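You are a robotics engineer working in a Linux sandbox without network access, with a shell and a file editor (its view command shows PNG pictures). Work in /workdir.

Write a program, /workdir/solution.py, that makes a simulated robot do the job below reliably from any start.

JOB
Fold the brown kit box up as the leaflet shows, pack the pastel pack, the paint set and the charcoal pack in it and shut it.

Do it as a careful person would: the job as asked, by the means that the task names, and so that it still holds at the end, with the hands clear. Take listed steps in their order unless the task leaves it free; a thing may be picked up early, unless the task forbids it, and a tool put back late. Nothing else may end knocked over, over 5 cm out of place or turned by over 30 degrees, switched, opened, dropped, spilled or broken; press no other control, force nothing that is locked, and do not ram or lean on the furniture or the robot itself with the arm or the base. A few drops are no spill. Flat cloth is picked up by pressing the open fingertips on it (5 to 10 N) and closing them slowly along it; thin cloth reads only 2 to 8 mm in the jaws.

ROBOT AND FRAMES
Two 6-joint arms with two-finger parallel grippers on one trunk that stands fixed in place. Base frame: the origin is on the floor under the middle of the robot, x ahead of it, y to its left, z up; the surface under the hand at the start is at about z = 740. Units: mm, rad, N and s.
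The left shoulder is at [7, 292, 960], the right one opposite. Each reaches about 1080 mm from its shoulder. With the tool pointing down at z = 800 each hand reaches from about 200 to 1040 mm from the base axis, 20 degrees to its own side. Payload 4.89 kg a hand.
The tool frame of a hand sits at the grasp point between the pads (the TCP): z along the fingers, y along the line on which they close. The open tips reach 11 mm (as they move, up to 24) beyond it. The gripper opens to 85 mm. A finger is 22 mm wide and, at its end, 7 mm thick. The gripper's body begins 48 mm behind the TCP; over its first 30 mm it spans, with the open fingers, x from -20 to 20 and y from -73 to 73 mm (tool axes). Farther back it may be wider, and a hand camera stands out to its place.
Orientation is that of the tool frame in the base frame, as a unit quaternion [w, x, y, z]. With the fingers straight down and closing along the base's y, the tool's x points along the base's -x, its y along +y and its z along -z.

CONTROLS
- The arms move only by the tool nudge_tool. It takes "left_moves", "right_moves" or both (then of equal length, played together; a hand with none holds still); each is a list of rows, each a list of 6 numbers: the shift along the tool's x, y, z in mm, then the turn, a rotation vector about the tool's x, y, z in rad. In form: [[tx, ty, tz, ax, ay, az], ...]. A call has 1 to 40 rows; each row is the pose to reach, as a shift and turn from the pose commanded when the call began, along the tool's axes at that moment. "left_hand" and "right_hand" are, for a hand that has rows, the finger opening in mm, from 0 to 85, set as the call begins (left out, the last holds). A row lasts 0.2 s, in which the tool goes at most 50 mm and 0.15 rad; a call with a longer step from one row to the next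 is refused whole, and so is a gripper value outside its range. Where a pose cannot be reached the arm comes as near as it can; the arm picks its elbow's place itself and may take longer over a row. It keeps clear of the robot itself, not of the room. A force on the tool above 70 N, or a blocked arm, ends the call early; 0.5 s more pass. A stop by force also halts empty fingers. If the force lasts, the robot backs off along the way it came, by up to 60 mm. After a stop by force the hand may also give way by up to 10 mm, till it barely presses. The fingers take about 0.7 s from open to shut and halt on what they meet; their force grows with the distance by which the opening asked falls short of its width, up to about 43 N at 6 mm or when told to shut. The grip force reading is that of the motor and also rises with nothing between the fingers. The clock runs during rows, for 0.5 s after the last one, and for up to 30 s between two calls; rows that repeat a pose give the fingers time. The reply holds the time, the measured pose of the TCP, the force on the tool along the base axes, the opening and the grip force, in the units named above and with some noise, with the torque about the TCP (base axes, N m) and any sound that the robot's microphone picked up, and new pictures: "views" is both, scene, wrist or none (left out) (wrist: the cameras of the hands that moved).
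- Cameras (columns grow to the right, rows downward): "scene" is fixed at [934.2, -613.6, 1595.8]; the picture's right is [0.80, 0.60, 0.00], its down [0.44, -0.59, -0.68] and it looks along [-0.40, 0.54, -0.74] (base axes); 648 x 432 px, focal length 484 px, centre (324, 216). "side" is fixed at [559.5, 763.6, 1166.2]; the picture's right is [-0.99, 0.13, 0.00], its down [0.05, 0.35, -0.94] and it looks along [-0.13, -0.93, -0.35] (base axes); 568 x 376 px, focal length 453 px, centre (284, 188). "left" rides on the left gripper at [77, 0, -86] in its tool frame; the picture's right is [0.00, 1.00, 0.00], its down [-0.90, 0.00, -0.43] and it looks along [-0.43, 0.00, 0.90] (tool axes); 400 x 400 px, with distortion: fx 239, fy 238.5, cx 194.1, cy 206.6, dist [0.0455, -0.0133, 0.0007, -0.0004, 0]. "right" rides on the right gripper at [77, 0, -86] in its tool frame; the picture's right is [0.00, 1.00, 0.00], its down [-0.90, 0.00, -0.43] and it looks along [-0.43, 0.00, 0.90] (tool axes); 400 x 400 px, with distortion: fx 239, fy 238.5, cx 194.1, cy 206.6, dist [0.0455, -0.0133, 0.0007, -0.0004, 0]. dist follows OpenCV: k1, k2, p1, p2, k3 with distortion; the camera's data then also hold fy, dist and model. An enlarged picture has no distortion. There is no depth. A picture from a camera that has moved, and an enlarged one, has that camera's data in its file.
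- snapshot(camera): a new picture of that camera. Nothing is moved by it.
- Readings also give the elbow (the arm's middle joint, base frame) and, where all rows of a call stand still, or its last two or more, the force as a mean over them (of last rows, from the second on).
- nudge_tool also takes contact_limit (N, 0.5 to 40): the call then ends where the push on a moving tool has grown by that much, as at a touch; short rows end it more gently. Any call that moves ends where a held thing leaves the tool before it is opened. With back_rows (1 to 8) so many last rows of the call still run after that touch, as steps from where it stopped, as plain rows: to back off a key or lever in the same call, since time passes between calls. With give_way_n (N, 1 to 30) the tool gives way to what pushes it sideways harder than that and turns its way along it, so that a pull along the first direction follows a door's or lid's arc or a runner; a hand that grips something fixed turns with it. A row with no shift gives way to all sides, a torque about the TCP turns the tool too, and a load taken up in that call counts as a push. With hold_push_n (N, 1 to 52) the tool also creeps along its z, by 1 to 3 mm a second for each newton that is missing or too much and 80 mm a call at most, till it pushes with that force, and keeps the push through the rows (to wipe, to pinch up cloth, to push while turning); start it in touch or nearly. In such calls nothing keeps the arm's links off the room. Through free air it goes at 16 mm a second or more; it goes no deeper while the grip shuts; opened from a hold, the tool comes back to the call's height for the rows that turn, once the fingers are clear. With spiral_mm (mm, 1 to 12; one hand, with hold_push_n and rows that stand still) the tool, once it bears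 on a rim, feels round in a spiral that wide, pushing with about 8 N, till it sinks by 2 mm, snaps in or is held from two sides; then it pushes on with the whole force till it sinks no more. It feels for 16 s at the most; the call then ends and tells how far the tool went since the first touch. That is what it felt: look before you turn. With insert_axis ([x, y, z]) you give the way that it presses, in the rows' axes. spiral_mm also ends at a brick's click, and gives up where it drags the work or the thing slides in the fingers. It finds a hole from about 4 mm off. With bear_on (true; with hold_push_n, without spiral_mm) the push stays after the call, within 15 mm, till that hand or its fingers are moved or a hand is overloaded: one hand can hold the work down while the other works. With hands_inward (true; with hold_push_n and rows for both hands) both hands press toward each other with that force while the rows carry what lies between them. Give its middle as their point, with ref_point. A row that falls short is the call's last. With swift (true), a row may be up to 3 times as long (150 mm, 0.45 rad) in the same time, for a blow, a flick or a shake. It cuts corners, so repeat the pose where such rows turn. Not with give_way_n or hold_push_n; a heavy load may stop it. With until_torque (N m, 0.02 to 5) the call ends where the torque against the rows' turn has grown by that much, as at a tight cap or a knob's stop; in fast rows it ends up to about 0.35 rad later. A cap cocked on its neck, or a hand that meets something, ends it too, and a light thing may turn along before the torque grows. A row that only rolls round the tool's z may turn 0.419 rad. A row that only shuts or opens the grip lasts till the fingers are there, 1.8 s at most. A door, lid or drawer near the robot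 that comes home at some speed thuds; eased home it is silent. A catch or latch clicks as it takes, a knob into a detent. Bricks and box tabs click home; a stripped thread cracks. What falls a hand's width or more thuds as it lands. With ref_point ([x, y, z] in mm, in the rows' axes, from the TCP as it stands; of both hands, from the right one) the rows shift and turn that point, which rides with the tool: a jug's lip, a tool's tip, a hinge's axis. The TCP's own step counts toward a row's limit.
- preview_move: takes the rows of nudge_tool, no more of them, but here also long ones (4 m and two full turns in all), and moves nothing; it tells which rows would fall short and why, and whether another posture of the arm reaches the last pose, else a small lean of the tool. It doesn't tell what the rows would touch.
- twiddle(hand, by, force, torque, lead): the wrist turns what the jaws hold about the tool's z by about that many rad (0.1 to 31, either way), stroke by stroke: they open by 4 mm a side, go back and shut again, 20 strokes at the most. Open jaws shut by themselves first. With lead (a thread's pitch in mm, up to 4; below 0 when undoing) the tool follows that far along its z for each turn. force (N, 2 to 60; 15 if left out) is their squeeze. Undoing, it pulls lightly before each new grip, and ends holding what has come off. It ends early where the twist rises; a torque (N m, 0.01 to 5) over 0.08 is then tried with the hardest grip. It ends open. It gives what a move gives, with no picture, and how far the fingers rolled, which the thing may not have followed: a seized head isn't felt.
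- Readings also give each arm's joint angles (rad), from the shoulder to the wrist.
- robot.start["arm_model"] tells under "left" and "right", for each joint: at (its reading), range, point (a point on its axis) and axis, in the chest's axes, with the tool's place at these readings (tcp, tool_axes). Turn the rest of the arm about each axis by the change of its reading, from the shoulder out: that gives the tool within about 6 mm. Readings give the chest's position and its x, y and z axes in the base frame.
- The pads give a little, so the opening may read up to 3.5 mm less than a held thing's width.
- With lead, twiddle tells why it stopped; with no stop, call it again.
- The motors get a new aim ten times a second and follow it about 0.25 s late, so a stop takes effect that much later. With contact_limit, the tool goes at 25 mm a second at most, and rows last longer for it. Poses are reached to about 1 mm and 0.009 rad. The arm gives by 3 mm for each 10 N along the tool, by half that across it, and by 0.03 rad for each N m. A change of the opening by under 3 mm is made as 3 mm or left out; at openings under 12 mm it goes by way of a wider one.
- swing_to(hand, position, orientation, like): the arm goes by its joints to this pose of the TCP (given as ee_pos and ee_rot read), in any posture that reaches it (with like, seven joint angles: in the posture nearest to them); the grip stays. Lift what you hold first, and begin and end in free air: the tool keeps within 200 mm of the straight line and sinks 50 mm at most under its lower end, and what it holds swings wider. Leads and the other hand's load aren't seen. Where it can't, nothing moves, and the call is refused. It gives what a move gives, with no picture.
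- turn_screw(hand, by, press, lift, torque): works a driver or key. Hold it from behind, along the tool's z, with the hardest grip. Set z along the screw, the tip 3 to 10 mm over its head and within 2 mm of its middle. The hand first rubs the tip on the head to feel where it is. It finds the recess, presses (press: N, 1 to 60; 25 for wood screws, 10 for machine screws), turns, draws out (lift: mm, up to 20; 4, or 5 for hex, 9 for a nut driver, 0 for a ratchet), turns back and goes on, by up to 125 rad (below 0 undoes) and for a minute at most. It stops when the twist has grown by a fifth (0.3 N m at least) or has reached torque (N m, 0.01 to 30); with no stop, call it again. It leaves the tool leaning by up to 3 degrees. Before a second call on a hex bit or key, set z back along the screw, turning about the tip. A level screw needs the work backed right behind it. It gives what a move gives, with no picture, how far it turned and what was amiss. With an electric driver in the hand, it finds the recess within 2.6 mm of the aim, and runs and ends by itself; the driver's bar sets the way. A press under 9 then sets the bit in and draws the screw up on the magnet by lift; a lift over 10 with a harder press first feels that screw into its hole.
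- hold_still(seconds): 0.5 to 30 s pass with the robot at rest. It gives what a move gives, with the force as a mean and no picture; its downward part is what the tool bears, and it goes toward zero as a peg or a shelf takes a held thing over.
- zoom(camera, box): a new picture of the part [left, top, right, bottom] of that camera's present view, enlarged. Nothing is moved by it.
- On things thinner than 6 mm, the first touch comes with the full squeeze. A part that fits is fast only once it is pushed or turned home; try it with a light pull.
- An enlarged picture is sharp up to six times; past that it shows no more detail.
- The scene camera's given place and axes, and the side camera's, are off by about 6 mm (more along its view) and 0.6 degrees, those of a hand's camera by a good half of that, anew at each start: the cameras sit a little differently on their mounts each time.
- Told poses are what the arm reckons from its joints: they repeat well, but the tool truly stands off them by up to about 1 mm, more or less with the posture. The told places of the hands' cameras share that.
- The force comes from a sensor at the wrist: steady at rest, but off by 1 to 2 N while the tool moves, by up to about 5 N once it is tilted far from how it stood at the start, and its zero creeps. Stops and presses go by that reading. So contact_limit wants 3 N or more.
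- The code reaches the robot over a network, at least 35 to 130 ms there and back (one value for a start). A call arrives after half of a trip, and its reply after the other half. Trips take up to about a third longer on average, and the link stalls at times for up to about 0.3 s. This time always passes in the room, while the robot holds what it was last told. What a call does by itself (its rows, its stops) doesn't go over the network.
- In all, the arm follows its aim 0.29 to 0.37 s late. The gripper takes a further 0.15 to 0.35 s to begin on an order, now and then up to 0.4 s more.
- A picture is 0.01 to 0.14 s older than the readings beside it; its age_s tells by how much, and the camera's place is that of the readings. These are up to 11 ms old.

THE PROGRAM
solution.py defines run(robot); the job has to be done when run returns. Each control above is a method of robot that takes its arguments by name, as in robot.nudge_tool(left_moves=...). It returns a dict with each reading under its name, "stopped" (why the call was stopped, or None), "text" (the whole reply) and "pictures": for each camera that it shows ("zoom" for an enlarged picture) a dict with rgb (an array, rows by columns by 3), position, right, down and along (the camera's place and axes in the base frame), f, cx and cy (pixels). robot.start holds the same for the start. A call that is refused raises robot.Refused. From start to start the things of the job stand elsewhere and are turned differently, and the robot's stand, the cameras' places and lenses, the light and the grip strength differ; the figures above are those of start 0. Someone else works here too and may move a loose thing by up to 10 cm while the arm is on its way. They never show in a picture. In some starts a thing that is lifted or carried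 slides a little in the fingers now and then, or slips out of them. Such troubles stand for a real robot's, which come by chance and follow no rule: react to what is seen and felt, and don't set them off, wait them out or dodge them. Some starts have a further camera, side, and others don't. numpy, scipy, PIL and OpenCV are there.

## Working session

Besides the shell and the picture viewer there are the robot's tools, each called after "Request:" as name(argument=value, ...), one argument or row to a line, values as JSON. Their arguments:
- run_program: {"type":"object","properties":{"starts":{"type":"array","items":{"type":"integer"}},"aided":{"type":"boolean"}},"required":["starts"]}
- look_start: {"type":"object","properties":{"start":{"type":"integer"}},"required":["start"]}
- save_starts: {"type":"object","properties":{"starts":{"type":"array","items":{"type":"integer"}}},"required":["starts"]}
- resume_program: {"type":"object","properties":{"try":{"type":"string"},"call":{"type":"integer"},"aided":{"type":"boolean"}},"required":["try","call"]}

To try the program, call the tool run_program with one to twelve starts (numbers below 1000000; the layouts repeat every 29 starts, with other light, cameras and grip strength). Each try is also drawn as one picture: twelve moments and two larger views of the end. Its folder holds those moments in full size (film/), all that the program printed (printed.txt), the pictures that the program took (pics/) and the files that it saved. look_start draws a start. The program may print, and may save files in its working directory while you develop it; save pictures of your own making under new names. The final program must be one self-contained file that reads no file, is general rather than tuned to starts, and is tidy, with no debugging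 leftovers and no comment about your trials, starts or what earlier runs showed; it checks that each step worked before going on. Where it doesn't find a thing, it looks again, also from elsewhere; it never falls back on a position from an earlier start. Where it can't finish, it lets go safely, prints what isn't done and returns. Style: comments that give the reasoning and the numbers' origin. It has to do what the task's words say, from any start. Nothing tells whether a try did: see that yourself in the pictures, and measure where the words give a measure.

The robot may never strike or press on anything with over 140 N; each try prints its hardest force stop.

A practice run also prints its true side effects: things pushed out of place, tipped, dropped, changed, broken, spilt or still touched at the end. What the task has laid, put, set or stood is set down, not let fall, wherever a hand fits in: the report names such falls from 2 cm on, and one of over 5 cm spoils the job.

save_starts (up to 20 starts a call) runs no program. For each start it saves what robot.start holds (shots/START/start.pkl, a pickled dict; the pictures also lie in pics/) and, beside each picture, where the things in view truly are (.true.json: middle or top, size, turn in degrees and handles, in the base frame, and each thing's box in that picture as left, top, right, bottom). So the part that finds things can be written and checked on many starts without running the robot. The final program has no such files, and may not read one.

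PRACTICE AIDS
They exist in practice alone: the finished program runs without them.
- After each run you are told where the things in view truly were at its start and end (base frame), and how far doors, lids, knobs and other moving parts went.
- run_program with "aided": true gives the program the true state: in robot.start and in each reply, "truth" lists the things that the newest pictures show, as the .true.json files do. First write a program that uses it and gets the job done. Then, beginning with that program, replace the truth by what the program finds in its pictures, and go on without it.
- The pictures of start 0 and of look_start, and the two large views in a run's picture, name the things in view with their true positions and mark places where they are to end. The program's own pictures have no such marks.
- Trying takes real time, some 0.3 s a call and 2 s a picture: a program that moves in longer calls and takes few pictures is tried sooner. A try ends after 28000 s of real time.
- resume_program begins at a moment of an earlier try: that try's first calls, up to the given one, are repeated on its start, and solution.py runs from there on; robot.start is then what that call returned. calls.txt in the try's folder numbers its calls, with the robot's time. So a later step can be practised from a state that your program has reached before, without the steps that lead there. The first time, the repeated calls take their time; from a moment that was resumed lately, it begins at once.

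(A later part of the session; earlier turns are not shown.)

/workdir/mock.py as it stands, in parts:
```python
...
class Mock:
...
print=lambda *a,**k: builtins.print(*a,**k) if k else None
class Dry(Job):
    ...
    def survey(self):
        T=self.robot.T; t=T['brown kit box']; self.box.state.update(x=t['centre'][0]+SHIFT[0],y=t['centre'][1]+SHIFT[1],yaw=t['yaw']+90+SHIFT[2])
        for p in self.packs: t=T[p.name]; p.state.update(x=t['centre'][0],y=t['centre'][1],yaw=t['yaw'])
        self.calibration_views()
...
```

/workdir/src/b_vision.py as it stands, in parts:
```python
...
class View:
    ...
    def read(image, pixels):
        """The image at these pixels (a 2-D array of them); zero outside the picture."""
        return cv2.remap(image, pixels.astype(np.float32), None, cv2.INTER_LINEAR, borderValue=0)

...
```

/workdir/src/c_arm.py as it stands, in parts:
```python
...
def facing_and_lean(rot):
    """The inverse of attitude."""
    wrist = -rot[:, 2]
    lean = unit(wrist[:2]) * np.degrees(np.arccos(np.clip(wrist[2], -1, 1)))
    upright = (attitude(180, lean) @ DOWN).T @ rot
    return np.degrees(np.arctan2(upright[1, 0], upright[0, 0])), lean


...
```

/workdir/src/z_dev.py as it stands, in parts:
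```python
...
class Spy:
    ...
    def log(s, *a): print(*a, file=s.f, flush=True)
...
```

View /workdir/runs/040_start2/film.png

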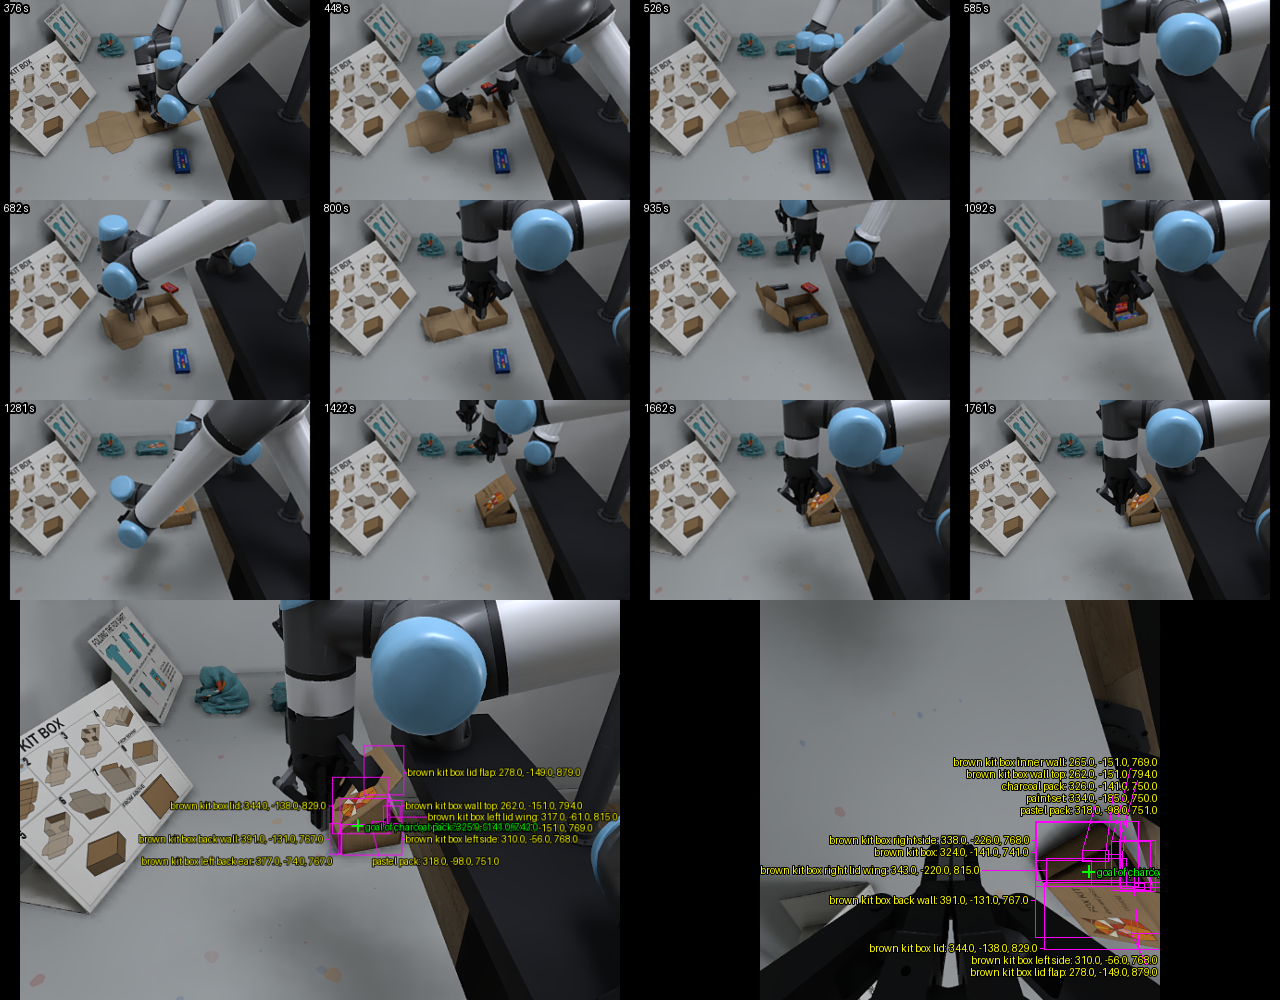

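```bash
cd /workdir && ls -l --time-style=full-iso runs/040*/ | awk '{print $7,$9}' | sed -n '2,9p;$p' ; ls -l --time-style=full-iso src/d_job.py | awk '{print $7}'; cat > lg.sh <<'E'
# condensed log of a run
grep -v '^  #' runs/$1*/log.txt | awk '/preview/{if(p++>1)next} !/preview/{p=0} {print}' | sed -E 's/(fron=90\/(90|89) )?top=88\/[0-9]+ inne=92\/[0-9]+ //; s/lside=90[^ ]* lfear=90[^ ]* lbear=[^ ]* rside=90[^ ]* rfear=90[^ ]* rbear=[^ ]* //; s/read_box +//; s/cpu[0-9.]+ //' | cut -c1-${2:-230}
E
awk '/^STEP 9/{f=1} f' runs/040*/log.txt | grep -v preview | sed -n '/#493/,/#503/p' | cut -c1-330; sh lg.sh 040 260 | sed -n '/^STEP 10/,$p' | head -20
```

```text
00:00:00.000000000 calls.txt
21:39:55.601963203 ck_10.pkl
21:22:24.491417711 ck_5.pkl
21:27:04.959592367 ck_6.pkl
21:27:34.478666171 ck_7.pkl
21:33:20.650892442 ck_8.pkl
21:35:39.033701862 ck_9.pkl
21:52:09.833530421 film
21:22:21.810660884 solution.py
21:22:10.750795933
LOOK #493 t980 read_box  ag 0.91 cpu0.1 box(388,-127,17) dpos [-0.8 -3.1] dyaw 1.0 fron=90/90 top=88/83 inne=92/96 back=38/43 lid=11/7 flap=48/48 lside=90/89 lfear=90/90 lbear=86/86 lwing=96/97 rside=90/89 rfear=90/90 rbear=87/86 rwing=97/97 paste d[-1.1  1.8] -0 paint d[-0.6 -2.1] -0
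  #495 t984 r travel:544<travel:615<look:646 tip[  38.5 -264.5  175.9] F[-0.7  0.2  1.2] g55.2  
LOOK #496 t984 find_pack   cpu0.1 box(388,-127,17) dpos [-0.8 -3.1] dyaw 1.0 fron=90/90 top=88/83 inne=92/96 back=38/43 lid=11/7 flap=48/48 lside=90/89 lfear=90/90 lbear=86/86 lwing=96/97 rside=90/89 rfear=90/90 rbear=87/86 rwing=97/97 paste d[-1.1  1.8] -0 paint d[-0.6 -2.1] -0 charc d[-93.5 140.3] 8
  #498 t988 r travel:544<travel:615<pick_up:1230 tip[-10.7 -88.5  82.1] F[-0.4 -0.4  1.1] g60.0  
  #500 t992 r feel:506<pick_up:1235<act:1317 tip[ -7.7 -89.1  18.8] F[-0.7 -0.8  1.7] g60.0 STOP stopped in row 15 (right hand): the force on the tool changed by as much as was asked; the commanded pose now lies on the row's line, as far along as  
SETBACK #500 t992 the right hand met something
  #501 t995 r lift:520<travel:530<travel:615 tip[ -9.5 -89.  250.2] F[-0.5 -0.4  0.6] g60.0  
  #503 t998 r travel:544<travel:615<park:622 tip[ -56.1 -327.9  260.3] F[-0.4 -0.5  0.5] g60.0  
STEP 10 #728 t1232 shutting the lid
LOOK #738 t1243 ag 0.94 box(388,-125,16) dpos [-1.2 -1.1] dyaw 0.4 back=42/43 lid=9/7 flap=47/48 lside=90/89 lfear=90/90 lbear=86/86 lwing=96/97 rside=90/89 rfear=90/90 rbear=87/86 rwing=97/97 paste d[-1.1  1.8] -0 paint d[-0.6 -2.1] -0
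LOOK #768 t1339 ag 0.79 box(347,-138,8) dpos [-1.3 -1.2] dyaw 0.2 back=83/84 lid=61/60 flap=-16/-17 lside=90/90 lfear=90/90 lbear=86/89 lwing=96/96 rside=90/90 rfear=90/90 rbear=87/89 rwing=97/95 paste d[33.9 13.8] 8 paint d[46.4 12.9] 8 charc d[40.1 11.8] 8
LOOK #798 t1429 ag 0.77 box(341,-139,8) dpos [-1.2 -0.9] dyaw 0.4 back=84/84 lid=61/61 flap=-6/-7 lside=90/90 lfear=90/90 lbear=86/89 lwing=96/96 rside=90/90 rfear=90/90 rbear=87/89 rwing=97/95 paste d[39.9 14.8] 8 paint d[52.4 13.9] 8 charc d[46.1 12.8] 8
LOOK #828 t1512 ag 0.76 box(335,-140,9) dpos [-1.4 -1.3] dyaw 0.2 back=84/84 lid=61/60 flap=-4/-4 lside=90/90 lfear=90/90 lbear=86/89 lwing=96/96 rside=90/90 rfear=90/90 rbear=87/89 rwing=97/95 paste d[46.9 15.8] 7 paint d[57.4 14.9] 7 charc d[52.1 13.8] 7
LOOK #858 t1594 ag 0.80 box(329,-142,9) dpos [-1.4 -1.6] dyaw 0.1 back=84/84 lid=61/60 flap=-2/-4 lside=90/90 lfear=90/90 lbear=86/89 lwing=96/96 rside=90/90 rfear=90/90 rbear=87/89 rwing=97/95 paste d[52.9 17.8] 7 paint d[63.4 15.9] 7 charc d[58.1 14.8] 7
LOOK #888 t1676 ag 0.77 box(323,-143,9) dpos [-1.  -1.7] dyaw 0.1 back=84/84 lid=61/60 flap=-4/-4 lside=90/90 lfear=90/90 lbear=86/89 lwing=96/96 rside=90/90 rfear=90/90 rbear=87/89 rwing=97/95 paste d[57.9 18.8] 7 paint d[69.4 17.9] 7 charc d[64.1 16.8] 7
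#889 preview right travel:615<tuck_lid:1172<shut:1144 right hand would fall short: row 6 (row 6: the arm would meet the robot's body; short by 7.0 mm and 0.017 rad; no clear posture reaches the last pose from here; it does with the tool turned by [-0.262, -0.0
#890 preview right travel:615<tuck_lid:1172<shut:1144 right hand would fall short: row 3, 4, 5, 11 (row 3: joint 6 at its end (1 is at the shoulder); short by 20.0 mm and 0.332 rad; no clear posture reaches the last pose from here; it does with the tool turned
SETBACK #890 t1676 the right arm cannot get there
LOOK #902 t1692 ag 0.70 box(323,-143,9) dpos [-0.7 -1.7] dyaw 0.1 back=84/84 lid=61/60 flap=-4/-4 lside=90/90 lfear=90/90 lbear=86/89 lwing=96/96 rside=90/90 rfear=90/90 rbear=87/89 rwing=97/95 paste d[57.9 18.8] 7 paint d[69.4 17.9] 7 charc d[64.1 16.8] 7
LOOK #912 t1703 ag 0.78 box(323,-143,9) dpos [-1.1 -1.6] dyaw 0.1 back=84/84 lid=61/60 flap=-3/-4 lside=90/90 lfear=90/90 lbear=86/89 lwing=96/96 rside=90/90 rfear=90/90 rbear=87/89 rwing=97/95 paste d[57.9 18.8] 7 paint d[69.4 17.9] 7 charc d[64.1 16.8] 7
#913 preview right travel:615<tuck_lid:1172<shut:1144 right hand would fall short: row 6 (row 6: the arm would meet the robot's body; short by 7.0 mm and 0.017 rad; no clear posture reaches the last pose from here; it does with the tool turned by [-0.262, -0.0
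#914 preview right travel:615<tuck_lid:1172<shut:1144 right hand would fall short: row 3, 4, 5, 11 (row 3: joint 6 at its end (1 is at the shoulder); short by 20.0 mm and 0.332 rad; no clear posture reaches the last pose from here; it does with the tool turned
SETBACK #914 t1703 the right arm cannot get there
LOOK #926 t1720 ag 0.72 box(323,-143,9) dpos [-0.9 -1.8] dyaw 0.1 back=84/84 lid=61/60 flap=-3/-4 lside=90/90 lfear=90/90 lbear=86/89 lwing=96/96 rside=90/90 rfear=90/90 rbear=87/89 rwing=97/95 paste d[57.9 18.8] 7 paint d[69.4 17.9] 7 charc d[64.1 16.8] 7
LOOK #936 t1730 ag 0.79 box(323,-143,9) dpos [-1.  -1.8] dyaw 0.1 back=84/84 lid=61/60 flap=-3/-4 lside=90/90 lfear=90/90 lbear=86/89 lwing=96/96 rside=90/90 rfear=90/90 rbear=87/89 rwing=97/95 paste d[57.9 18.8] 7 paint d[69.4 17.9] 7 charc d[64.1 16.8] 7
#937 preview right travel:615<tuck_lid:1172<shut:1144 right hand would fall short: row 6 (row 6: the arm would meet the robot's body; short by 6.0 mm and 0.017 rad; no clear posture reaches the last pose from here; it does with the tool turned by [-0.262, -0.0
#938 preview right travel:615<tuck_lid:1172<shut:1144 right hand would fall short: row 3, 4, 5, 11 (row 3: joint 6 at its end (1 is at the shoulder); short by 20.0 mm and 0.332 rad; no clear posture reaches the last pose from here; it does with the tool turned
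SETBACK #938 t1730 the right arm cannot get there
```

```bash
cd /workdir && awk '/^STEP 10/{f=1} f' runs/040*/log.txt | grep -v "preview\|lift:" | head -42 | cut -c1-200;  awk '/^STEP 7/{f=1} /^STEP 8/{f=0} f' runs/040*/log.txt | grep "fold:" | head -34 | cut -c1-130
```

```text
STEP 10 #728 t1232 shutting the lid
  #730 t1234 l travel:544<travel:615<look:646 tip[ 50.4 104.2 302.9] F[0.8 1.  0.3] g51.2  
  #733 t1237 l travel:544<travel:615<park:622 tip[133.2 304.8 259.2] F[0.4 0.5 0.2] g51.2  
  #735 t1240 r travel:544<travel:615<look:646 tip[  51.2 -104.   301.3] F[-0.4  0.   0.8] g35.2  
  #738 t1243 r travel:544<travel:615<park:622 tip[ -52.4 -328.3  256.5] F[-1.1 -0.4  0.2] g35.2  
LOOK #738 t1243 read_box  ag 0.94 cpu2.0 box(388,-125,16) dpos [-1.2 -1.1] dyaw 0.4 fron=90/90 top=88/83 inne=92/96 back=42/43 lid=9/7 flap=47/48 lside=90/89 lfear=90/90 lbear=86/86 lwing=96/97 rside=
  #740 t1249 r travel:544<travel:615<tuck_lid:1172 tip[229.8 -10.5 181. ] F[-0.5  0.5  0.7] g0.0  
  #741 t1253 r feel:506<tuck_lid:1173<shut:1144 tip[228.6 -10.1 109.7] F[-0.9 -0.   1. ] g0.0  
  #742 t1262 r feel:506<tuck_lid:1174<shut:1144 tip[ 29.   -9.9 143.9] F[-0.2 -0.3  0.9] g0.0  
  #744 t1266 l travel:544<travel:615<tuck_lid:1179 tip[160.1   0.8 105.3] F[ 0.7  0.5 -0.2] g0.0  
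  #745 t1272 l feel:506<tuck_lid:1180<shut:1144 tip[76.2  1.  34.5] F[0.9 1.1 0. ] g0.0  
  #746 t1274 r feel:506<tuck_lid:1184<shut:1144 tip[ 16.9 -10.1 164.3] F[-0.1  0.4  0.3] g0.0  
  #747 t1281 r feel:506<tuck_lid:1185<shut:1144 tip[-62.2  -9.4  59.3] F[ 0.5  1.3 12.7] g0.0  
  #748 t1284 r tuck_lid:1189<shut:1144<<module>:75 tip[-54.8  -9.5 124.3] F[-0.9  0.2  0.3] g0.0  
  #749 t1290 r tuck_lid:1190<shut:1144<<module>:75 tip[-55.4  -9.7  53.2] F[-4.8 -0.5 13.3] g0.0  
  #750 t1311 r tuck_lid:1191<shut:1144<<module>:75 tip[-55.1  -9.6  51.3] F[-2.3 -0.1  8. ] g0.0  
  #751 t1313 l tuck_lid:1193<shut:1144<<module>:75 tip[116.1   1.3  49.1] F[ 0.3  1.  -0.4] g0.0  
  #752 t1316 r tuck_lid:1194<shut:1144<<module>:75 tip[-55.1  -9.7  99.1] F[-0.7 -0.1  0. ] g0.0  
  #755 t1323 l travel:544<travel:615<park:622 tip[133.8 304.3 255.5] F[1.2 0.8 0. ] g0.0  
  #758 t1328 r travel:544<travel:615<park:622 tip[ -51.9 -327.9  255.6] F[-1.   0.1  0.6] g0.0  
  #760 t1330 l travel:544<travel:615<look:646 tip[ 50.3 103.2 302. ] F[1.  1.4 0.1] g0.0  
  #763 t1333 l travel:544<travel:615<park:622 tip[132.2 305.5 256.6] F[ 1.2  0.9 -0.1] g0.0  
  #765 t1336 r travel:544<travel:615<look:646 tip[  50.5 -103.2  300.6] F[-1.1  0.4  0.8] g0.0  
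  #768 t1339 r travel:544<travel:615<park:622 tip[ -52.9 -328.8  255.8] F[-0.9  0.2  0.4] g0.0  
LOOK #768 t1339 read_box  ag 0.79 cpu3.9 box(347,-138,8) dpos [-1.3 -1.2] dyaw 0.2 fron=90/90 top=88/83 inne=92/96 back=83/84 lid=61/60 flap=-16/-17 lside=90/90 lfear=90/90 lbear=86/89 lwing=96/96 rsi
  #770 t1347 r travel:544<travel:615<tuck_lid:1172 tip[-23.   -8.9 153.8] F[-1.1  0.1  1.1] g0.0  
  #771 t1350 r feel:506<tuck_lid:1173<shut:1144 tip[ 34.3 -10.6 112.2] F[-1.1 -0.2  0.6] g0.0  
  #772 t1353 r feel:506<tuck_lid:1174<shut:1144 tip[ -0.5 -10.7 112. ] F[-0.8  0.2  0.8] g0.0  
  #774 t1357 l travel:544<travel:615<tuck_lid:1179 tip[158.3   0.7 104.9] F[ 0.3  1.1 -0.4] g0.0  
  #775 t1363 l feel:506<tuck_lid:1180<shut:1144 tip[76.6  1.5 35.1] F[ 1.2  0.9 -0.6] g0.0  
  #776 t1365 r feel:506<tuck_lid:1184<shut:1144 tip[-19.8 -10.4 125.9] F[-0.8 -0.1  0.1] g0.0  
  #777 t1372 r feel:506<tuck_lid:1185<shut:1144 tip[-63.2 -10.3  58.2] F[-0.6 -2.   9.1] g0.0  
  #778 t1376 r tuck_lid:1189<shut:1144<<module>:75 tip[-54.5  -9.9 124.4] F[-1.6 -0.6  0.6] g0.0  
  #779 t1382 r tuck_lid:1190<shut:1144<<module>:75 tip[-54.3 -10.1  57.6] F[-0.  -0.1  3.1] g0.0 STOP stopped in row 26 (right hand): the force on the tool changed by as much as was asked; the command
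  #780 t1402 r tuck_lid:1191<shut:1144<<module>:75 tip[-54.5 -10.2  57.7] F[-0.  -0.2  3.1] g0.0  
  #781 t1404 l tuck_lid:1193<shut:1144<<module>:75 tip[116.5   1.7  50. ] F[ 0.5  0.9 -0.4] g0.0  
  #782 t1406 r tuck_lid:1194<shut:1144<<module>:75 tip[-55.6 -10.2  99.4] F[-0.6  0.2  0.2] g0.0  
  #785 t1414 l travel:544<travel:615<park:622 tip[129.6 314.2 256.1] F[0.6 0.8 0.1] g0.0  
  #788 t1419 r travel:544<travel:615<park:622 tip[  36.3 -338.7  256.8] F[-0.8  0.1  0.7] g0.0  
  #790 t1421 l travel:544<travel:615<look:646 tip[ 50.1 103.1 301.9] F[0.8 1.7 0. ] g0.0  
  #793 t1424 l travel:544<travel:615<park:622 tip[129.3 314.8 255.6] F[0.6 1.  0. ] g0.0  
  #795 t1427 r travel:544<travel:615<look:646 tip[  50.  -102.6  301.1] F[-1.   0.   0.6] g0.0  
  #297 t594 l travel:544<travel:615<fold:835 tip[304.4  -0.2  25.4] F[0.7 0.4 0.5] g0.0  
  #298 t597 l feel:506<fold:840<act:897 tip[302.9   0.6   5.1] F[0.4 0.7 0.8] g0.0  
  #299 t598 l fold:843<act:897<set_panel:900 tip[302.7   0.8   0.6] F[-0.1  0.8  0.6] g0.0 STOP stopped in row 5 (left hand): the 
  #300 t600 l fold:848<act:897<set_panel:900 tip[297.1  -0.3   0.5] F[ 8.8 -0.3  1.6] g0.0  
  #301 t602 l fold:857<act:897<set_panel:900 tip[297.1  -0.3   0.5] F[ 9.  -0.3  1.6] g0.0  
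  #302 t609 l fold:859<act:897<set_panel:900 tip[236.9  -0.4  32.2] F[0.5 0.7 0.6] g0.0  
  #303 t612 r fold:861<act:897<set_panel:900 tip[142.   -0.3   7.7] F[-5.3  2.1 25.6] g0.0  
  #304 t616 l fold:862<act:897<set_panel:900 tip[287.5  -1.   31.7] F[0.2 0.7 0.6] g0.0  
  #310 t627 l travel:544<travel:615<fold:835 tip[304.1  -0.2  25.7] F[0.3 0.5 0.3] g0.0  
  #311 t629 l feel:506<fold:840<act:897 tip[303.2  -0.1   5.4] F[0.3 0.6 0.9] g0.0  
  #312 t630 l fold:843<act:897<set_panel:900 tip[302.3   0.2   0.6] F[0.8 0.3 0.9] g0.0 STOP stopped in row 6 (left hand): the for
  #313 t633 l fold:848<act:897<set_panel:900 tip[297.2  -0.5   0.5] F[ 5.2 -0.1  2.1] g0.0  
  #314 t634 l fold:855<act:897<set_panel:900 tip[297.1  -0.5   0.5] F[8.  0.  1.2] g0.0  
  #315 t636 l fold:857<act:897<set_panel:900 tip[297.1  -0.5   0.5] F[8.1 0.  1.3] g0.0  
  #316 t643 l fold:859<act:897<set_panel:900 tip[237.6  -0.6  32.5] F[0.7 0.1 0.8] g0.0  
  #317 t646 r fold:861<act:897<set_panel:900 tip[142.   -0.2   7.7] F[-5.3  2.1 25.5] g0.0  
  #318 t648 l fold:862<act:897<set_panel:900 tip[287.2  -0.5  33. ] F[0.1 0.4 0.3] g0.0  
  #324 t658 l travel:544<travel:615<fold:835 tip[303.9   0.6  30.4] F[0.5 0.4 0.9] g0.0  
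  #325 t661 l feel:506<fold:840<act:897 tip[302.7   0.3   4.9] F[0.8 0.7 0.9] g0.0  
  #326 t663 l fold:848<act:897<set_panel:900 tip[297.1  -0.5   3.3] F[5.7 0.4 0.9] g0.0  
  #327 t664 l fold:855<act:897<set_panel:900 tip[297.1  -0.6   3.5] F[7.4 0.7 1.1] g0.0  
  #328 t671 l fold:859<act:897<set_panel:900 tip[238.   -0.2  32.5] F[2.3 0.6 1.6] g0.0  
  #329 t674 r fold:861<act:897<set_panel:900 tip[142.   -0.4   7.7] F[-3.6  1.9 25.2] g0.0  
  #330 t676 l fold:862<act:897<set_panel:900 tip[286.8  -0.1  32.5] F[0.7 0.5 0.5] g0.0  
  #346 t701 l travel:544<travel:615<fold:835 tip[184.6 147.7  25.8] F[0.6 0.2 0.8] g0.0  
  #347 t703 l feel:506<fold:840<act:897 tip[185.2 145.5   5.3] F[0.6 0.5 0.9] g0.0  
  #348 t705 l fold:843<act:897<set_panel:900 tip[185.2 145.6   0.6] F[0.4 0.5 0.5] g0.0 STOP stopped in row 5 (left hand): the for
  #349 t707 l fold:848<act:897<set_panel:900 tip[185.2 140.4   0.5] F[ 1.6 10.   4.6] g0.0  
  #350 t708 l fold:855<act:897<set_panel:900 tip[185.4 139.9   0.7] F[ 1.7 10.2  4.4] g0.0  
  #351 t710 l fold:857<act:897<set_panel:900 tip[185.3 139.9   0.7] F[ 1.8 10.2  4.2] g0.0  
  #352 t719 l fold:859<act:897<set_panel:900 tip[184.8  62.9  16.5] F[1.  1.4 1.7] g0.0  
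  #353 t720 l fold:859<act:897<set_panel:900 tip[184.6  60.6  12. ] F[0.7 1.4 1.6] g0.0  
  #354 t726 r fold:861<act:897<set_panel:900 tip[180.8 -35.6   5.4] F[-5.   0.8 26.5] g0.0  
  #355 t730 l fold:862<act:897<set_panel:900 tip[184.8 111.2  36.2] F[0.6 0.  0.4] g0.0  
```

```bash
cd /workdir && grep -n "^def " lib4.py lib3.py | head -40; sed -n '/^def shut/,/^def [a-z]*_*x/p' lib4.py | head -90; ls runs/040*/pics | sed -n '1,200p' | tr '\n' ' ' | cut -c1-1500; ls runs/040*/film
```

```text
1006_left.json 1006_left.png 1011_right.json 1011_right.png 1017_left.json 1017_left.png 1022_right.json 1022_right.png 1025_scene.json 1025_scene.png 222_right.json 222_right.png 244_right.json 244_right.png 262_right.json 262_right.png 313_right.json 313_right.png 319_right.json 319_right.png 330_right.json 330_right.png 338_left.json 338_left.png 352_left.json 352_left.png 367_left.json 367_left.png 379_left.json 379_left.png 390_left.json 390_left.png 406_left.json 406_left.png 416_right.json 416_right.png 435_right.json 435_right.png 444_left.json 444_left.png 449_right.json 449_right.png 477_left.json 477_left.png 483_right.json 483_right.png 488_left.json 488_left.png 491_left.json 491_left.png 494_left.json 494_left.png 503_left.json 503_left.png 513_left.json 513_left.png 518_right.json 518_right.png 521_right.json 521_right.png 524_right.json 524_right.png 533_right.json 533_right.png 542_right.json 542_right.png 545_right.json 545_right.png 548_right.json 548_right.png 552_right.json 552_right.png 559_left.json 559_left.png 564_right.json 564_right.png 569_right.json 569_right.png 572_right.json 572_right.png 576_right.json 576_right.png 580_right.json 580_right.png 584_right.json 584_right.png 601_left.json 601_left.png 606_right.json 606_right.png 611_right.json 611_right.png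 614_right.json 614_right.png 618_right.json 618_right.png 622_right.json 622_right.png 626_right.json 626_right.png 642_left.json 642_left.png 647_right.json 647_right.png 653_right.json 653
00_376s.png
01_448s.png
02_526s.png
03_585s.png
04_682s.png
05_800s.png
06_935s.png
07_1092s.png
08_1281s.png
09_1422s.png
10_1662s.png
11_1761s.png
```

```bash
cd /workdir && grep -n "^def \|^    def " lib4.py lib3.py lib2.py | head -40; grep -n "snapshot" runs/040*/calls.txt | sed -n '24,36p'; cat mont.py | head -20; cat vt.py | head -40
```

```text
lib4.py:2:    def shot(s,name,P=(-64,0,30),half=90,cams=('side','scene')):
lib4.py:14:    def roll2(s,h,v=45,uw=-66.5,shots=False):
lib4.py:34:    def pinch_front(s,h,v=-35,lean=25,z=24):
lib4.py:38:    def release(s,h,g=30,back=50):
lib4.py:40:    def raise_lid(s,h,v=35,dwell=15,maxlean=35):
lib4.py:54:    def pack(s,h,name,uv,depth=11):
lib4.py:66:    def drag(s,h,uv,dv,top):
lib4.py:70:    def shut(s,h1,h2):
lib3.py:3:    def lean(s,cam,lu,lv):
lib3.py:5:    def Fb(s,h): return s.Rb.T@s.F(h)
lib3.py:6:    def engage(s,h,P,out,want=6,x=-11):
lib3.py:19:    def fold2(s,h,P,ddeg,L,peak,r=38,dwell=12,cam=None):
lib3.py:36:    def ear2(s,h,e,peak=146,dwell=6,r=44,z=5):
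lib3.py:50:    def square_side(s,h):
lib3.py:53:    def front_up(s,h,dwell=10,peak=178):
lib3.py:66:    def roll_in(s,h,v=50,rho=33):
lib2.py:1:def tip_len(g): return -33.1+np.sqrt(57**2-(g/2-6)**2)
lib2.py:2:def unit(a): return np.array([np.cos(rad(a)),np.sin(rad(a)),0.])
lib2.py:7:    def frame(s):
lib2.py:18:    def ori(s,cam,toward=0,lean=0):
lib2.py:20:    def at(s,p,R,x=0,y=0,g=0): return (s.O+s.Rb@np.array(p,float)-R@[x,y,tip_len(g)],R)
lib2.py:21:    def where(s,h,x=0,y=0,g=0):
lib2.py:23:    def go(s,h,w,g=None,free=False,**kw):
lib2.py:32:    def up(s,h,z=880,g=None):
lib2.py:35:    def travel(s,h,pose,g=None,z=880,back=40):
lib2.py:46:    def press(s,h,uv,toward,lean=22,cam=None,f=25):
lib2.py:51:    def park(s,h):
lib2.py:53:    def fold(s,h,P,ddeg,L,peak,cam=None,r=38,push=3,log=False):
lib2.py:70:    def dwell(s,t): s.last=s.r.hold_still(seconds=t)
lib2.py:71:    def ear(s,h,e,gend=8,side=82):
lib2.py:85:    def edge_lift(s,h,e,peak=70,r=44,push=2.5,dwell=4,vv=86):
161:161 337.8 s snapshot
171:171 363.9 s snapshot
187:187 395.3 s snapshot
207:207 439.6 s snapshot
223:223 478.2 s snapshot
271:271 553.7 s snapshot
277:277 561.8 s snapshot
288:288 578.6 s snapshot
295:295 590.0 s snapshot
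308:308 622.1 s snapshot
322:322 653.7 s snapshot
334:334 681.9 s snapshot
344:344 697.9 s snapshot
import sys,cv2,numpy as np
def mont(ims,cols,out,labels=None):
    h=max(i.shape[0] for i in ims);w=max(i.shape[1] for i in ims)
    rows=(len(ims)+cols-1)//cols
    M=np.zeros((rows*h,cols*w,3),np.uint8)
    for k,i in enumerate(ims):
        i=i.copy()
        if labels: cv2.putText(i,str(labels[k]),(5,18),0,0.55,(0,255,255),2)
        M[k//cols*h:k//cols*h+i.shape[0],k%cols*w:k%cols*w+i.shape[1]]=i
    cv2.imwrite(out,M)
if __name__=='__main__':
    out=sys.argv[1];cols=int(sys.argv[2]);fs=sys.argv[3:]
    mont([cv2.imread(f) for f in fs],cols,out,[f.split('/')[-1] if 'shots' not in f else f.split('/')[1] for f in fs])
import pickle,time,json,glob,sys
exec(open('src/a_head.py').read()); exec(open('src/b_vision.py').read())
from ortho import load
from mont import mont
from kin import layout
np.set_printoptions(precision=1,suppress=True,linewidth=160)
def newbox(): return Thing('box',box_panels(),CARD/2,CARD)
def draw(view,things,k=2):
    im=cv2.resize(view.data['rgb'][:,:,::-1],None,fx=k,fy=k,interpolation=cv2.INTER_CUBIC)
    im=np.ascontiguousarray(np.where(cv2.resize(view.free,None,fx=k,fy=k)[...,None]>0.5,im,im//2+np.uint8([40,0,0])))
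    for t in things:
        e=Edges(t,t.state,view); ev=e.evidence()
        for p,o,s in zip(e.at,e.outline,ev/np.maximum(e.share,1e-6)):
            c=(0,255,0) if s>0.3 and o else (255,255,0) if s>0.1 else (0,0,255) if s<-0.1 else (255,0,255)
            cv2.circle(im,tuple(np.int32(((p+0.5)*k-0.5)*16)),14,c,-1,cv2.LINE_AA,4)
    return im
```

```bash
cd /workdir && sed -n 66,100p lib4.py; cd runs/040*/; python3 ../../mont.py ../../v/a.png 3 pics/545_right.png pics/548_right.png pics/552_right.png pics/572_right.png pics/576_right.png pics/580_right.png; cd ../..;  grep -n "" runs/040*/log.txt | awk -F: '/#6[89][0-9] |#7[0-2][0-9] /' | grep -v "preview\|lift:\|travel:" | cut -c1-170 | tail -20
```

```text
    def drag(s,h,uv,dv,top):
        R=s.ori(180); P=lambda z,d=0:s.at([uv[0],uv[1]+d,z],R)
        s.travel(h,P(top+5),0,z=850,back=40); s.go(h,P(top-5),step=2,contact_limit=3); z=s.where(h)[2]; s.ang(f'touch {z:.1f}')
        s.go(h,[P(z-1),P(z-1,dv)],step=3); s.ang('dragged'); s.up(h,850)
    def shut(s,h1,h2):
        e=lambda a:np.array([np.cos(rad(a)),0,np.sin(rad(a))])
        v2=25*SG[h2]; l2=12*SG[h2]
        R=s.lean(180,0,l2); corner=lambda be,la:np.array([64.6,v2,0.8])+53*e(be)+122*e(be+la)
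        P=lambda be,la,du=0:s.at(corner(be,la)+[du,0,-20],R,x=11)
        s.travel(h2,P(39,11,35),0,z=1000,back=60)
        for be,la in((39,11),(46,17),(54,26),(62,36)):
            s.go(h2,P(be,la),step=8); s.ang(be)
        R1=s.lean(15*SG[h1],25,30*SG[h1]); pts=TIPPTS@(s.Rb.T@R1).T; k=pts[:,0].argmin(); print(pts[k]); Q=lambda u,z:s.at(np.array([u,0,z])-pts[k],R1)
        s.travel(h1,Q(135,42),0,z=960,back=60)
        s.go(h1,Q(90,42),step=8); s.ang('behind')
        s.go(h1,Q(66.2,40),step=4); s.ang('wall up')
        s.shot('up',P=(40,0,100),half=130)
        Hh=np.array([64.6,v2,53.8])
        def S(a,r,lean): return s.at(Hh+r*e(a),s.lean(180,-lean,l2),x=-11)
        p,_=s.cmd[h2]
        s.go(h2,[(p+s.Rb@[10,0,30],R),S(88,141,-25)],step=15)
        for a,r,lean in((110,141,-30),(125,141,-22),(140,134,-5),(152,124,5),(162,119,10),(170,119,10),(178,119.5,10)):
            s.go(h2,S(a,r,lean),step=6,contact_limit=12); s.ang(a)
            if a in(140,178): s.shot(f'a{a}',P=(0,0,80),half=130)
        p,R=s.cmd[h2]; s.go(h2,[(p+s.Rb@[-15,0,3],R),(p+s.Rb@[-20,0,70],R)],step=8); s.ang('off')
        R=s.ori(180); T=lambda u,z:s.at([u,v2,z],R,x=-11)
        s.go(h2,T(-42,125),step=20)
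        s.go(h2,[T(-42,100)],step=10); s.ang('top')
        for z in(80,70,60,55,52,49):
            s.go(h2,[T(-46,z)],step=4); s.ang(z)
        s.dwell(10); s.shot('pressed',P=(0,0,50),half=110)
        p,R=s.cmd[h1]; s.go(h1,(p+s.Rb@[25,0,10],R),step=8); s.ang('back off')
        s.go(h2,T(-46,100),step=5); s.ang('free'); s.dwell(20); s.ang('later')
381:LOOK #680 t1172 read_box  ag 0.90 cpu0.1 box(388,-128,17) dpos [-0.7 -3.9] dyaw 1.2 fron=90/90 top=88/83 inne=92/96 back=39/43 lid=10/7 flap=48/48 lside=90/89 lfear=9
397:LOOK #705 t1198 find_pack   cpu0.6 box(388,-128,17) dpos [-0.7 -3.9] dyaw 1.2 fron=90/90 top=88/83 inne=92/96 back=39/43 lid=10/7 flap=48/48 lside=90/89 lfear=90/90 l
399:  #709 t1205 r feel:506<pick_up:1235<act:1317 tip[  36.7 -250.4   11.5] F[-0.9 -0.5  0.8] g60.0  
400:  #710 t1207 r grip:510<pick_up:1236<act:1317 tip[  36.7 -250.3    7. ] F[-0.8 -0.2  1. ] g31.6  
405:LOOK #717 t1214 check_grip  offset 0.0 cpu0.0 box(388,-128,17) dpos [-0.7 -3.9] dyaw 1.2 fron=90/90 top=88/83 inne=92/96 back=39/43 lid=10/7 flap=48/48 lside=90/89 lf
406:  #718 t1217 r feel:506<act:1327<stow:1331 tip[ 2.3  3.3 29.7] F[-0.4  0.   0.6] g31.6  
407:  #719 t1218 r act:1328<stow:1331<pack_all:1344 tip[ 2.8  4.1 27.9] F[-0.3 -0.1  0.8] g31.6  
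408:  #720 t1220 r set_down:1267<act:1329<stow:1331 tip[ 2.6  4.1 19.8] F[-1.   0.   0.9] g31.6 STOP stopped in row 7 (right hand): the force on the tool changed by as mu
409:  #721 t1221 r set_down:1268<act:1329<stow:1331 tip[ 2.5  4.1 20.2] F[-1.1 -0.5  0.8] g35.2  
414:LOOK #728 t1232 read_box  ag 0.75 cpu0.1 box(388,-125,16) dpos [-1.3 -1.4] dyaw 0.4 fron=90/90 top=88/83 inne=92/96 back=40/43 lid=10/7 flap=48/48 lside=90/89 lfear=9
415:STEP 10 #728 t1232 shutting the lid
```

View /workdir/v/a.png

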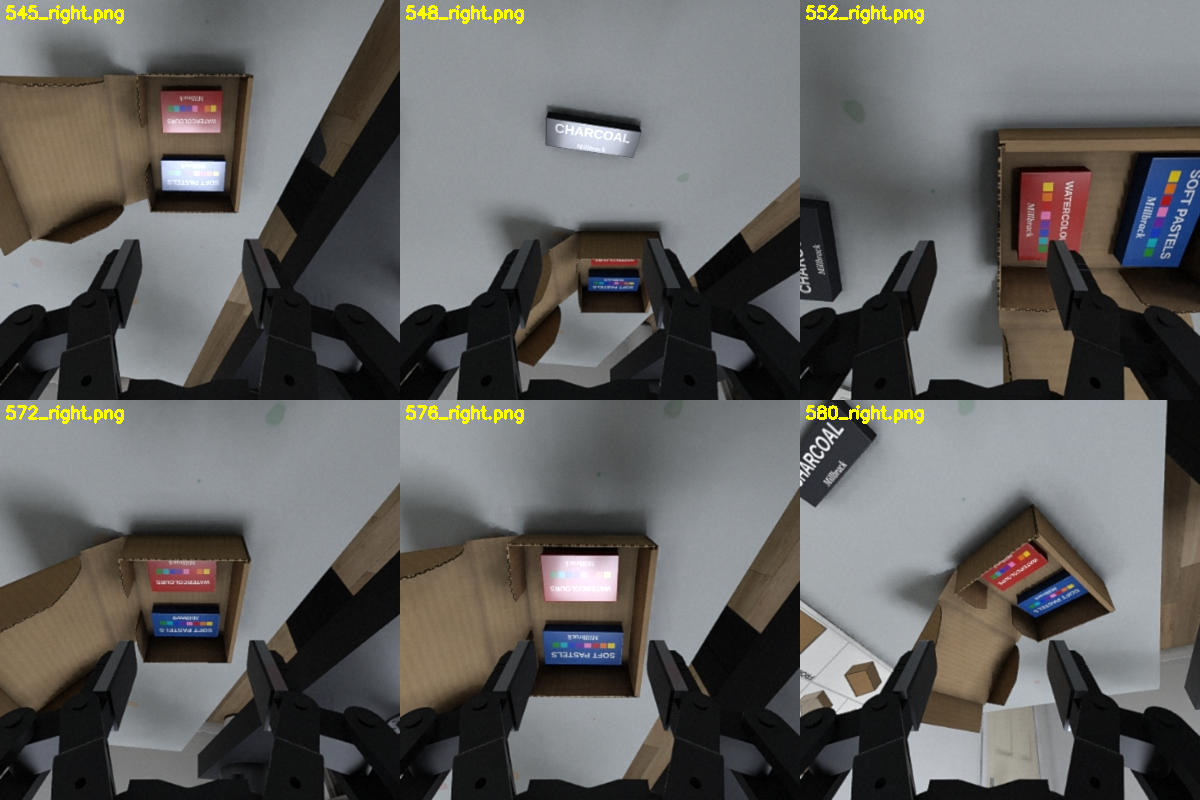

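```bash
cd /workdir && for r in 029 030 031 032 033; do echo == $r; grep -l "def shut" runs/$r*/solution.py; tail -8 runs/$r*/solution.py | cut -c1-200; done 2>&1 | head -60; tail -42 runs/032*/printed.txt | cut -c1-250
```

```text
== 029
    for h in H:
        sg=SG[h]; o=OTHER[h]
        b.press(o,(180,-35*sg),-90*sg)
        b.fold2(h,(185,82.6*sg),90*sg,45.9,172,r=34,dwell=6)
        lookall(b)
    print('t',b.last['time'])
    for t in b.last['truth']:
        if not t['name'].startswith('brown'): print(t)
== 030
    b.last['truth']=T; b.pack('left','pastel pack',(2,36))
    b.park('left')
    b.last['truth']=T; b.pack('right','paint set',(2,-35))
    R=b.ori(180)
    b.travel('right',b.at([2,1.5,13],R),0,z=850); b.go('right',[b.at([2,1.5,10],R,g=40)]*4,40); b.ang('spread'); b.up('right',850)
    b.last['truth']=T; b.pack('right','charcoal pack',(2,1.5),depth=8)
    lookall(b); b.shot('packed',P=(0,0,30),half=110)
    print('t',b.last['time'])
== 031
runs/031_start2/solution.py
    b=resumed(robot)
    b.go('left',b.cmd['left'],views='both'); b.frame()
    b.park('left')
    b.drag('right',(2,-50),10,18.6)
    b.drag('right',(2,45),-12,19.6)
    lookall(b); print('t',b.last['time'])
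    b.shut('right','left')
    lookall(b); b.shot('end',P=(0,0,30),half=110)
== 032
runs/032_start2/solution.py
        for j in range(10):
            RR=b.lean(-rng.uniform(0,200),*rng.uniform(-25,25,2)); a=rng.uniform(-170,-10); z=rng.uniform(800,1000)
            P=[(np.array([450,0,z])+unit(a)*d,RR) for d in [300]+list(np.linspace(250,22,39))]
            P[0]=(P[0][0]*[1,0,1]+[0,-380,0],RR)
            r=robot.preview_move(right_moves=rows('right',P))
            if k==0 and j<3: print(r['text'],[x for x in r if x not in('text',)])
            out.append(dict(L=b.meas('left'),qL=b.last['left_joint angles'],P=P,text=r['text']))
    pickle.dump(out,open('prev.pkl','wb'))
== 033
runs/033_start2/solution.py
    R=b.ori(180)
    b.travel('right',b.at([2,2,14.8],R),0,z=850); b.go('right',[b.at([2,2,14.8],R,g=0)]*4,35); b.ang('spread'); b.up('right',850)
    b.last['truth']=T; b.pack('right','charcoal pack',(2,2),depth=6)
    lookall(b); b.shot('packed',P=(0,0,30),half=110)
    print('t',b.last['time'])
    b.park('left')
    b.shut('left','right')
    lookall(b); b.shot('end',P=(0,0,30),half=110)
right hand would fall short: row 16, 17, 18, 19, 20, 21, 22, 23, 24, 25, 26, 27, 28, 29, 30, 31, 32, 33, 34, 35, 36, 37, 38, 39, 40 (row 16: the arm would meet the other arm; short by 4.0 mm and 0.0 rad; no clear posture reaches the last pose from he
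every row is in reach ['stopped', 'every row is in reach', 'truth', 'pictures']
right hand would fall short: row 1, 2, 36, 37, 38, 39, 40 (row 1: the arm would meet the robot's body; short by 91.0 mm and 0.401 rad; no clear posture reaches the last pose from here; it does with the tool turned by [0.244, 0.105, 0.052] rad about t
```

```bash
cd /workdir && cat runs/033*/printed.txt | cut -c1-260 | tail -36; cat runs/031*/printed.txt | cut -c1-260 | tail -30; ls runs/033*/*.png runs/031*/*.png
```

```text
  set t696 L [0. 0. 0.] R [-0. -1.  0.] charcoal pack@[ 433. -107.  750. -163.    0.]
  placed t699 L [1. 0. 0.] R [-0. -1. -0.]
  look t703 L [1. 1. 0.] R [-0. -0.  0.]
t 702.6
  39 t714 L [0. 1. 1.] R [-0. -0.  0.]
  46 t716 L [0. 1. 1.] R [-0.  0. -0.] bwall=50
  54 t717 L [0. 1. 1.] R [-0.  0.  0.] bwall=63 lid=14 rbear=88
  62 t719 L [1. 1. 1.] R [-0. -0.  0.] bwall=77 lbear=89 lid=16
[-11.4   3.9   3.5]
  behind t729 L [ 1.  1. -0.] R [ 0. -0.  0.]
  wall up t731 L [ 1.  1. -0.] R [-0.  0.  0.] brown kit box@[ 420. -104.  741.  -73.    0.] bwall=75 lid=14 charcoal pack@[ 424. -110.  750. -163.    0.] paint set@[ 441. -159.  750. -163.    0.] pastel pack@[ 409.  -62.  751. -162.    0.]
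  110 t736 L [0. 1. 0.] R [-0.  1. -0.] bwall=82 lid=19 lidflap=50
  125 t739 L [0. 1. 0.] R [-0.  1.  0.] bwall=89 lid=24 lidflap=64 rbear=90
  140 t741 L [0. 1. 0.] R [-1. -0.  2.] bwall=90 lid=35 lidflap=88
  152 t743 L [0. 0. 0.] R [-1.  0.  1.] brown kit box@[ 425. -102.  741.  -72.    0.] bwall=83 lid=58 charcoal pack@[ 429. -108.  750. -162.    0.] paint set@[ 446. -156.  750. -162.    0.] pastel pack@[ 413.  -60.  751. -161.    0.]
  162 t745 L [ 1.  0. -0.] R [-2. -1.  2.] brown kit box@[ 427. -101.  741.  -71.    0.] bwall=85 lid=66 lidflap=98 charcoal pack@[ 431. -106.  750. -161.    0.] paint set@[ 449. -155.  750. -161.    0.] pastel pack@[ 415.  -59.  751. -161.    0.]
  170 t746 L [1. 0. 0.] R [-2. -2.  1.] lid=72 lidflap=100
  178 t748 L [ 1.  1. -0.] R [-2. -1.  1.] bwall=87 lid=79
  off t751 L [0. 0. 0.] R [-1. -0.  0.] lidflap=95
  top t753 L [0. 0. 0.] R [-0. -0.  0.]
  80 t755 L [0. 0. 0.] R [-0. -1.  1.] lid=81
   !! right err 4.1 []
  70 t757 L [0. 0. 0.] R [-3. -2. 12.] lid=84 lidflap=94
   !! right err 12.6 []
  60 t758 L [0. 1. 0.] R [-9. -5. 35.] rlidwing=103
   !! right err 16.5 []
  55 t759 L [1. 1. 0.] R [-12.  -7.  46.] rlidwing=105 paint set@[ 450. -153.  750. -161.    0.]
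   !! right err 18.6 []
  52 t760 L [1. 1. 0.] R [-13.  -7.  51.] lid=85 rlidwing=107
   !! right err 20.2 []
  49 t761 L [1. 1. 0.] R [-14.  -8.  56.] rlidwing=110 paint set@[ 450. -151.  750. -161.    0.]
  back off t773 L [0. 1. 0.] R [-0. -1. 16.] brown kit box@[ 429. -100.  741.  -71.    0.] innewall=90 lid=92 lidflap=86 rlidwing=132 walltop=91 charcoal pack@[ 433. -106.  750. -161.    0.] paint set@[ 450. -147.  750. -161.    0.]
   !! right err 4.2 []
  free t778 L [ 0.  1. -0.] R [ 0. -1.  0.] brown kit box@[434. -99. 741. -72.   0.] charcoal pack@[ 439. -104.  750. -163.    0.] paint set@[ 454. -146.  750. -162.    0.] pastel pack@[ 424.  -56.  751. -162.    0.]
  later t798 L [ 0.  1. -0.] R [ 0. -1.  0.]
  look t802 L [ 0.  0. -0.] R [ 0. -1.  0.] lfear=90
  46 t736 L [1. 1. 0.] R [-1.  0. -0.] bwall=50
  54 t738 L [1. 1. 0.] R [-0. -0. -0.] bwall=63 lid=14 rbear=88
  62 t740 L [1. 0. 0.] R [-0. -0. -0.] bwall=76 lbear=89 lid=16
   !! right err 19.8 []
   !! right err 146.1 []
   !! right err 144.6 []
  behind t746 L [1. 1. 0.] R [-0.  1. -0.]
   !! right err 145.4 []
  wall up t748 L [-8. -1.  2.] R [ 9.  3. -1.]
   !! left err 24.9 []
   !! left err 41.4 []
  110 t753 L [0. 1. 2.] R [-0.  1. -0.] bwall=67 lid=50
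   !! left err 45.5 []
  125 t755 L [12.  9. 52.] R [-0.  1. -0.] brown kit box@[ 425. -106.  741.  -72.    0.] bwall=68 lbear=97 llidwing=111 lside=92 lid=55 rbear=97 rlidwing=112 charcoal pack@[ 431. -110.  750. -163.    0.] paint set@[ 450. -159.  750. -162.    0.] pastel pack@[ 
   !! left err 0.0 ['stopped in row 4 (left hand): the force on the tool passed its limit at 84 N (the readings are from after the stop); the commanded pose is now the measured one']
Traceback (most recent call last):
  File "solution.py", line 363, in run
    b.shut('right','left')
    ~~~~~~^^^^^^^^^^^^^^^^
  File "solution.py", line 338, in shut
    s.go(h2,S(a,r,lean),step=6); s.ang(a)
    ~~~~^^^^^^^^^^^^^^^^^^^^^^^
  File "solution.py", line 102, in go
    if 'passed its limit' in (r['stopped'] or ''): raise Exception(r['stopped'])
                                                   ^^^^^^^^^^^^^^^^^^^^^^^^^^^^^
Exception: stopped in row 4 (left hand): the force on the tool passed its limit at 84 N (the readings are from after the stop); the commanded pose is now the measured one
runs/031_start2/film.png
runs/031_start2/z01_up_side.png
runs/031_start2/z02_up_scene.png
runs/033_start2/film.png
runs/033_start2/z01_packed_side.png
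runs/033_start2/z02_packed_scene.png
runs/033_start2/z03_up_side.png
runs/033_start2/z04_up_scene.png
runs/033_start2/z05_a140_side.png
runs/033_start2/z06_a140_scene.png
runs/033_start2/z07_a178_side.png
runs/033_start2/z08_a178_scene.png
runs/033_start2/z09_pressed_side.png
runs/033_start2/z10_pressed_scene.png
runs/033_start2/z11_end_side.png
runs/033_start2/z12_end_scene.png
```

```bash
cd /workdir && export OMP_NUM_THREADS=1; cat > t.py <<'E'
import sys; sys.argv=['x']
src=open('mock.py').read().split("if __name__")[0]; exec(src)
r=Mock(2); r.notes=[]; j=Dry(r)
try: j.survey()
except Exception as e: builtins.print(e, r.fails, r.q, facing_and_lean(j.arms['left'].aim[1]), j.arms['left'].aim[0])
E
python3 t.py; sed -n 1,30p kin.py
```

```text
import numpy as np,pickle,json,glob
from scipy.spatial.transform import Rotation as Rot
def fk(m,q):
    R=np.eye(3);t=np.zeros(3);P=[];A=[]
    for i in range(7):
        p=R@m['point'][i]+t;a=R@np.array(m['axis'][i]);P.append(p);A.append(a)
        D=Rot.from_rotvec(a*(q[i]-m['at'][i])).as_matrix();R=D@R;t=D@(t-p)+p
    return R@m['tcp']+t+[0,0,960],R@np.array(m['tool_axes']).T,np.array(P)+[0,0,960],np.array(A)
def ik(m,p,R,q=None):
    q=np.array(m['at'] if q is None else q,float)
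    for k in range(60):
        t,Q,P,A=fk(m,q);e=np.r_[p-t,300*Rot.from_matrix(R@Q.T).as_rotvec()]
        if np.linalg.norm(e)<0.1:break
        J=np.vstack([np.cross(A,t-P).T,300*A.T]);d=np.linalg.solve(J.T@J+100*np.eye(7),J.T@e);q+=d*min(1,0.4/np.abs(d).max())
    return q,np.linalg.norm(e)
def layout(n):
    T={}
    for f in glob.glob(f'shots/{n}/pics/*.true.json'):
        t=json.load(open(f));t=t if isinstance(t,list) else t['things']
        for x in t:T[x['name']]=x
    return T
```

```bash
cd /workdir && export OMP_NUM_THREADS=1; sed -i 's/Mock(2)/Mock(3)/' t.py; python3 t.py
```

```text
the left arm cannot get there [('l', 'park', {'roll': -118}), ('l', 'park', {'roll': -139}), ('l', 'park', {'roll': -118}), ('l', 'park', {'roll': -139}), ('l', 'park', {'roll': -119}), ('l', 'park', {'roll': -139})] {'left': array([0.6, 0.1, 0. , 1.6, 1.4, 1.7, 2.7]), 'right': array([-0.1, -0.3,  0. ,  2.1,  1.8,  1.6, -1.2])} (np.float64(-58.99999999999999), array([ 11.6, -19.3])) [ 366.8   96.5 1062.4]
```

```bash
cd /workdir && export OMP_NUM_THREADS=1; sed -i 's/attitude(facing + roll \* t, lean)) for t in (0.5, 1, 1)/attitude(facing - roll * t, lean)) for t in (0.5, 1, 1)/' src/c_arm.py; time python3 mock.py | grep -v '\] $'
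```

```text
multiprocessing.pool.RemoteTraceback: 
"""
Traceback (most recent call last):
  File "/workdir/mock.py", line 107, in one
    try: step(*args)
         ~~~~^^^^^^^
  File "/workdir/mock.py", line 94, in survey
    self.calibration_views()
    ~~~~~~~~~~~~~~~~~~~~~~^^
  File "<string>", line 683, in calibration_views
  File "<string>", line 633, in park
  File "<string>", line 626, in travel
  File "<string>", line 561, in travel
Setback: the right arm cannot get there

During handling of the above exception, another exception occurred:

Traceback (most recent call last):
  File "/workdir/mock.py", line 109, in one
    out.append(f'FAIL[{r.fails[0] if r.fails else e}]'); j.holder=None; j.carrying=None; j.hands_off()
                                                                                         ~~~~~~~~~~~^^
  File "<string>", line 816, in hands_off
  File "<string>", line 633, in park
  File "<string>", line 626, in travel
  File "<string>", line 561, in travel
Setback: the right arm cannot get there
"""

The above exception was the direct cause of the following exception:

Traceback (most recent call last):
  File "/workdir/mock.py", line 118, in <module>
    for l in p.imap(one,[int(a) for a in sys.argv[1:]] or range(29)): print(l[:700],flush=True)
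             ~~~~~~^^^^^^^^^^^^^^^^^^^^^^^^^^^^^^^^^^^^^^^^^^^^^^^^^
Setback: the right arm cannot get there

real	0m0.870s
user	0m1.238s
sys	0m0.046s
```

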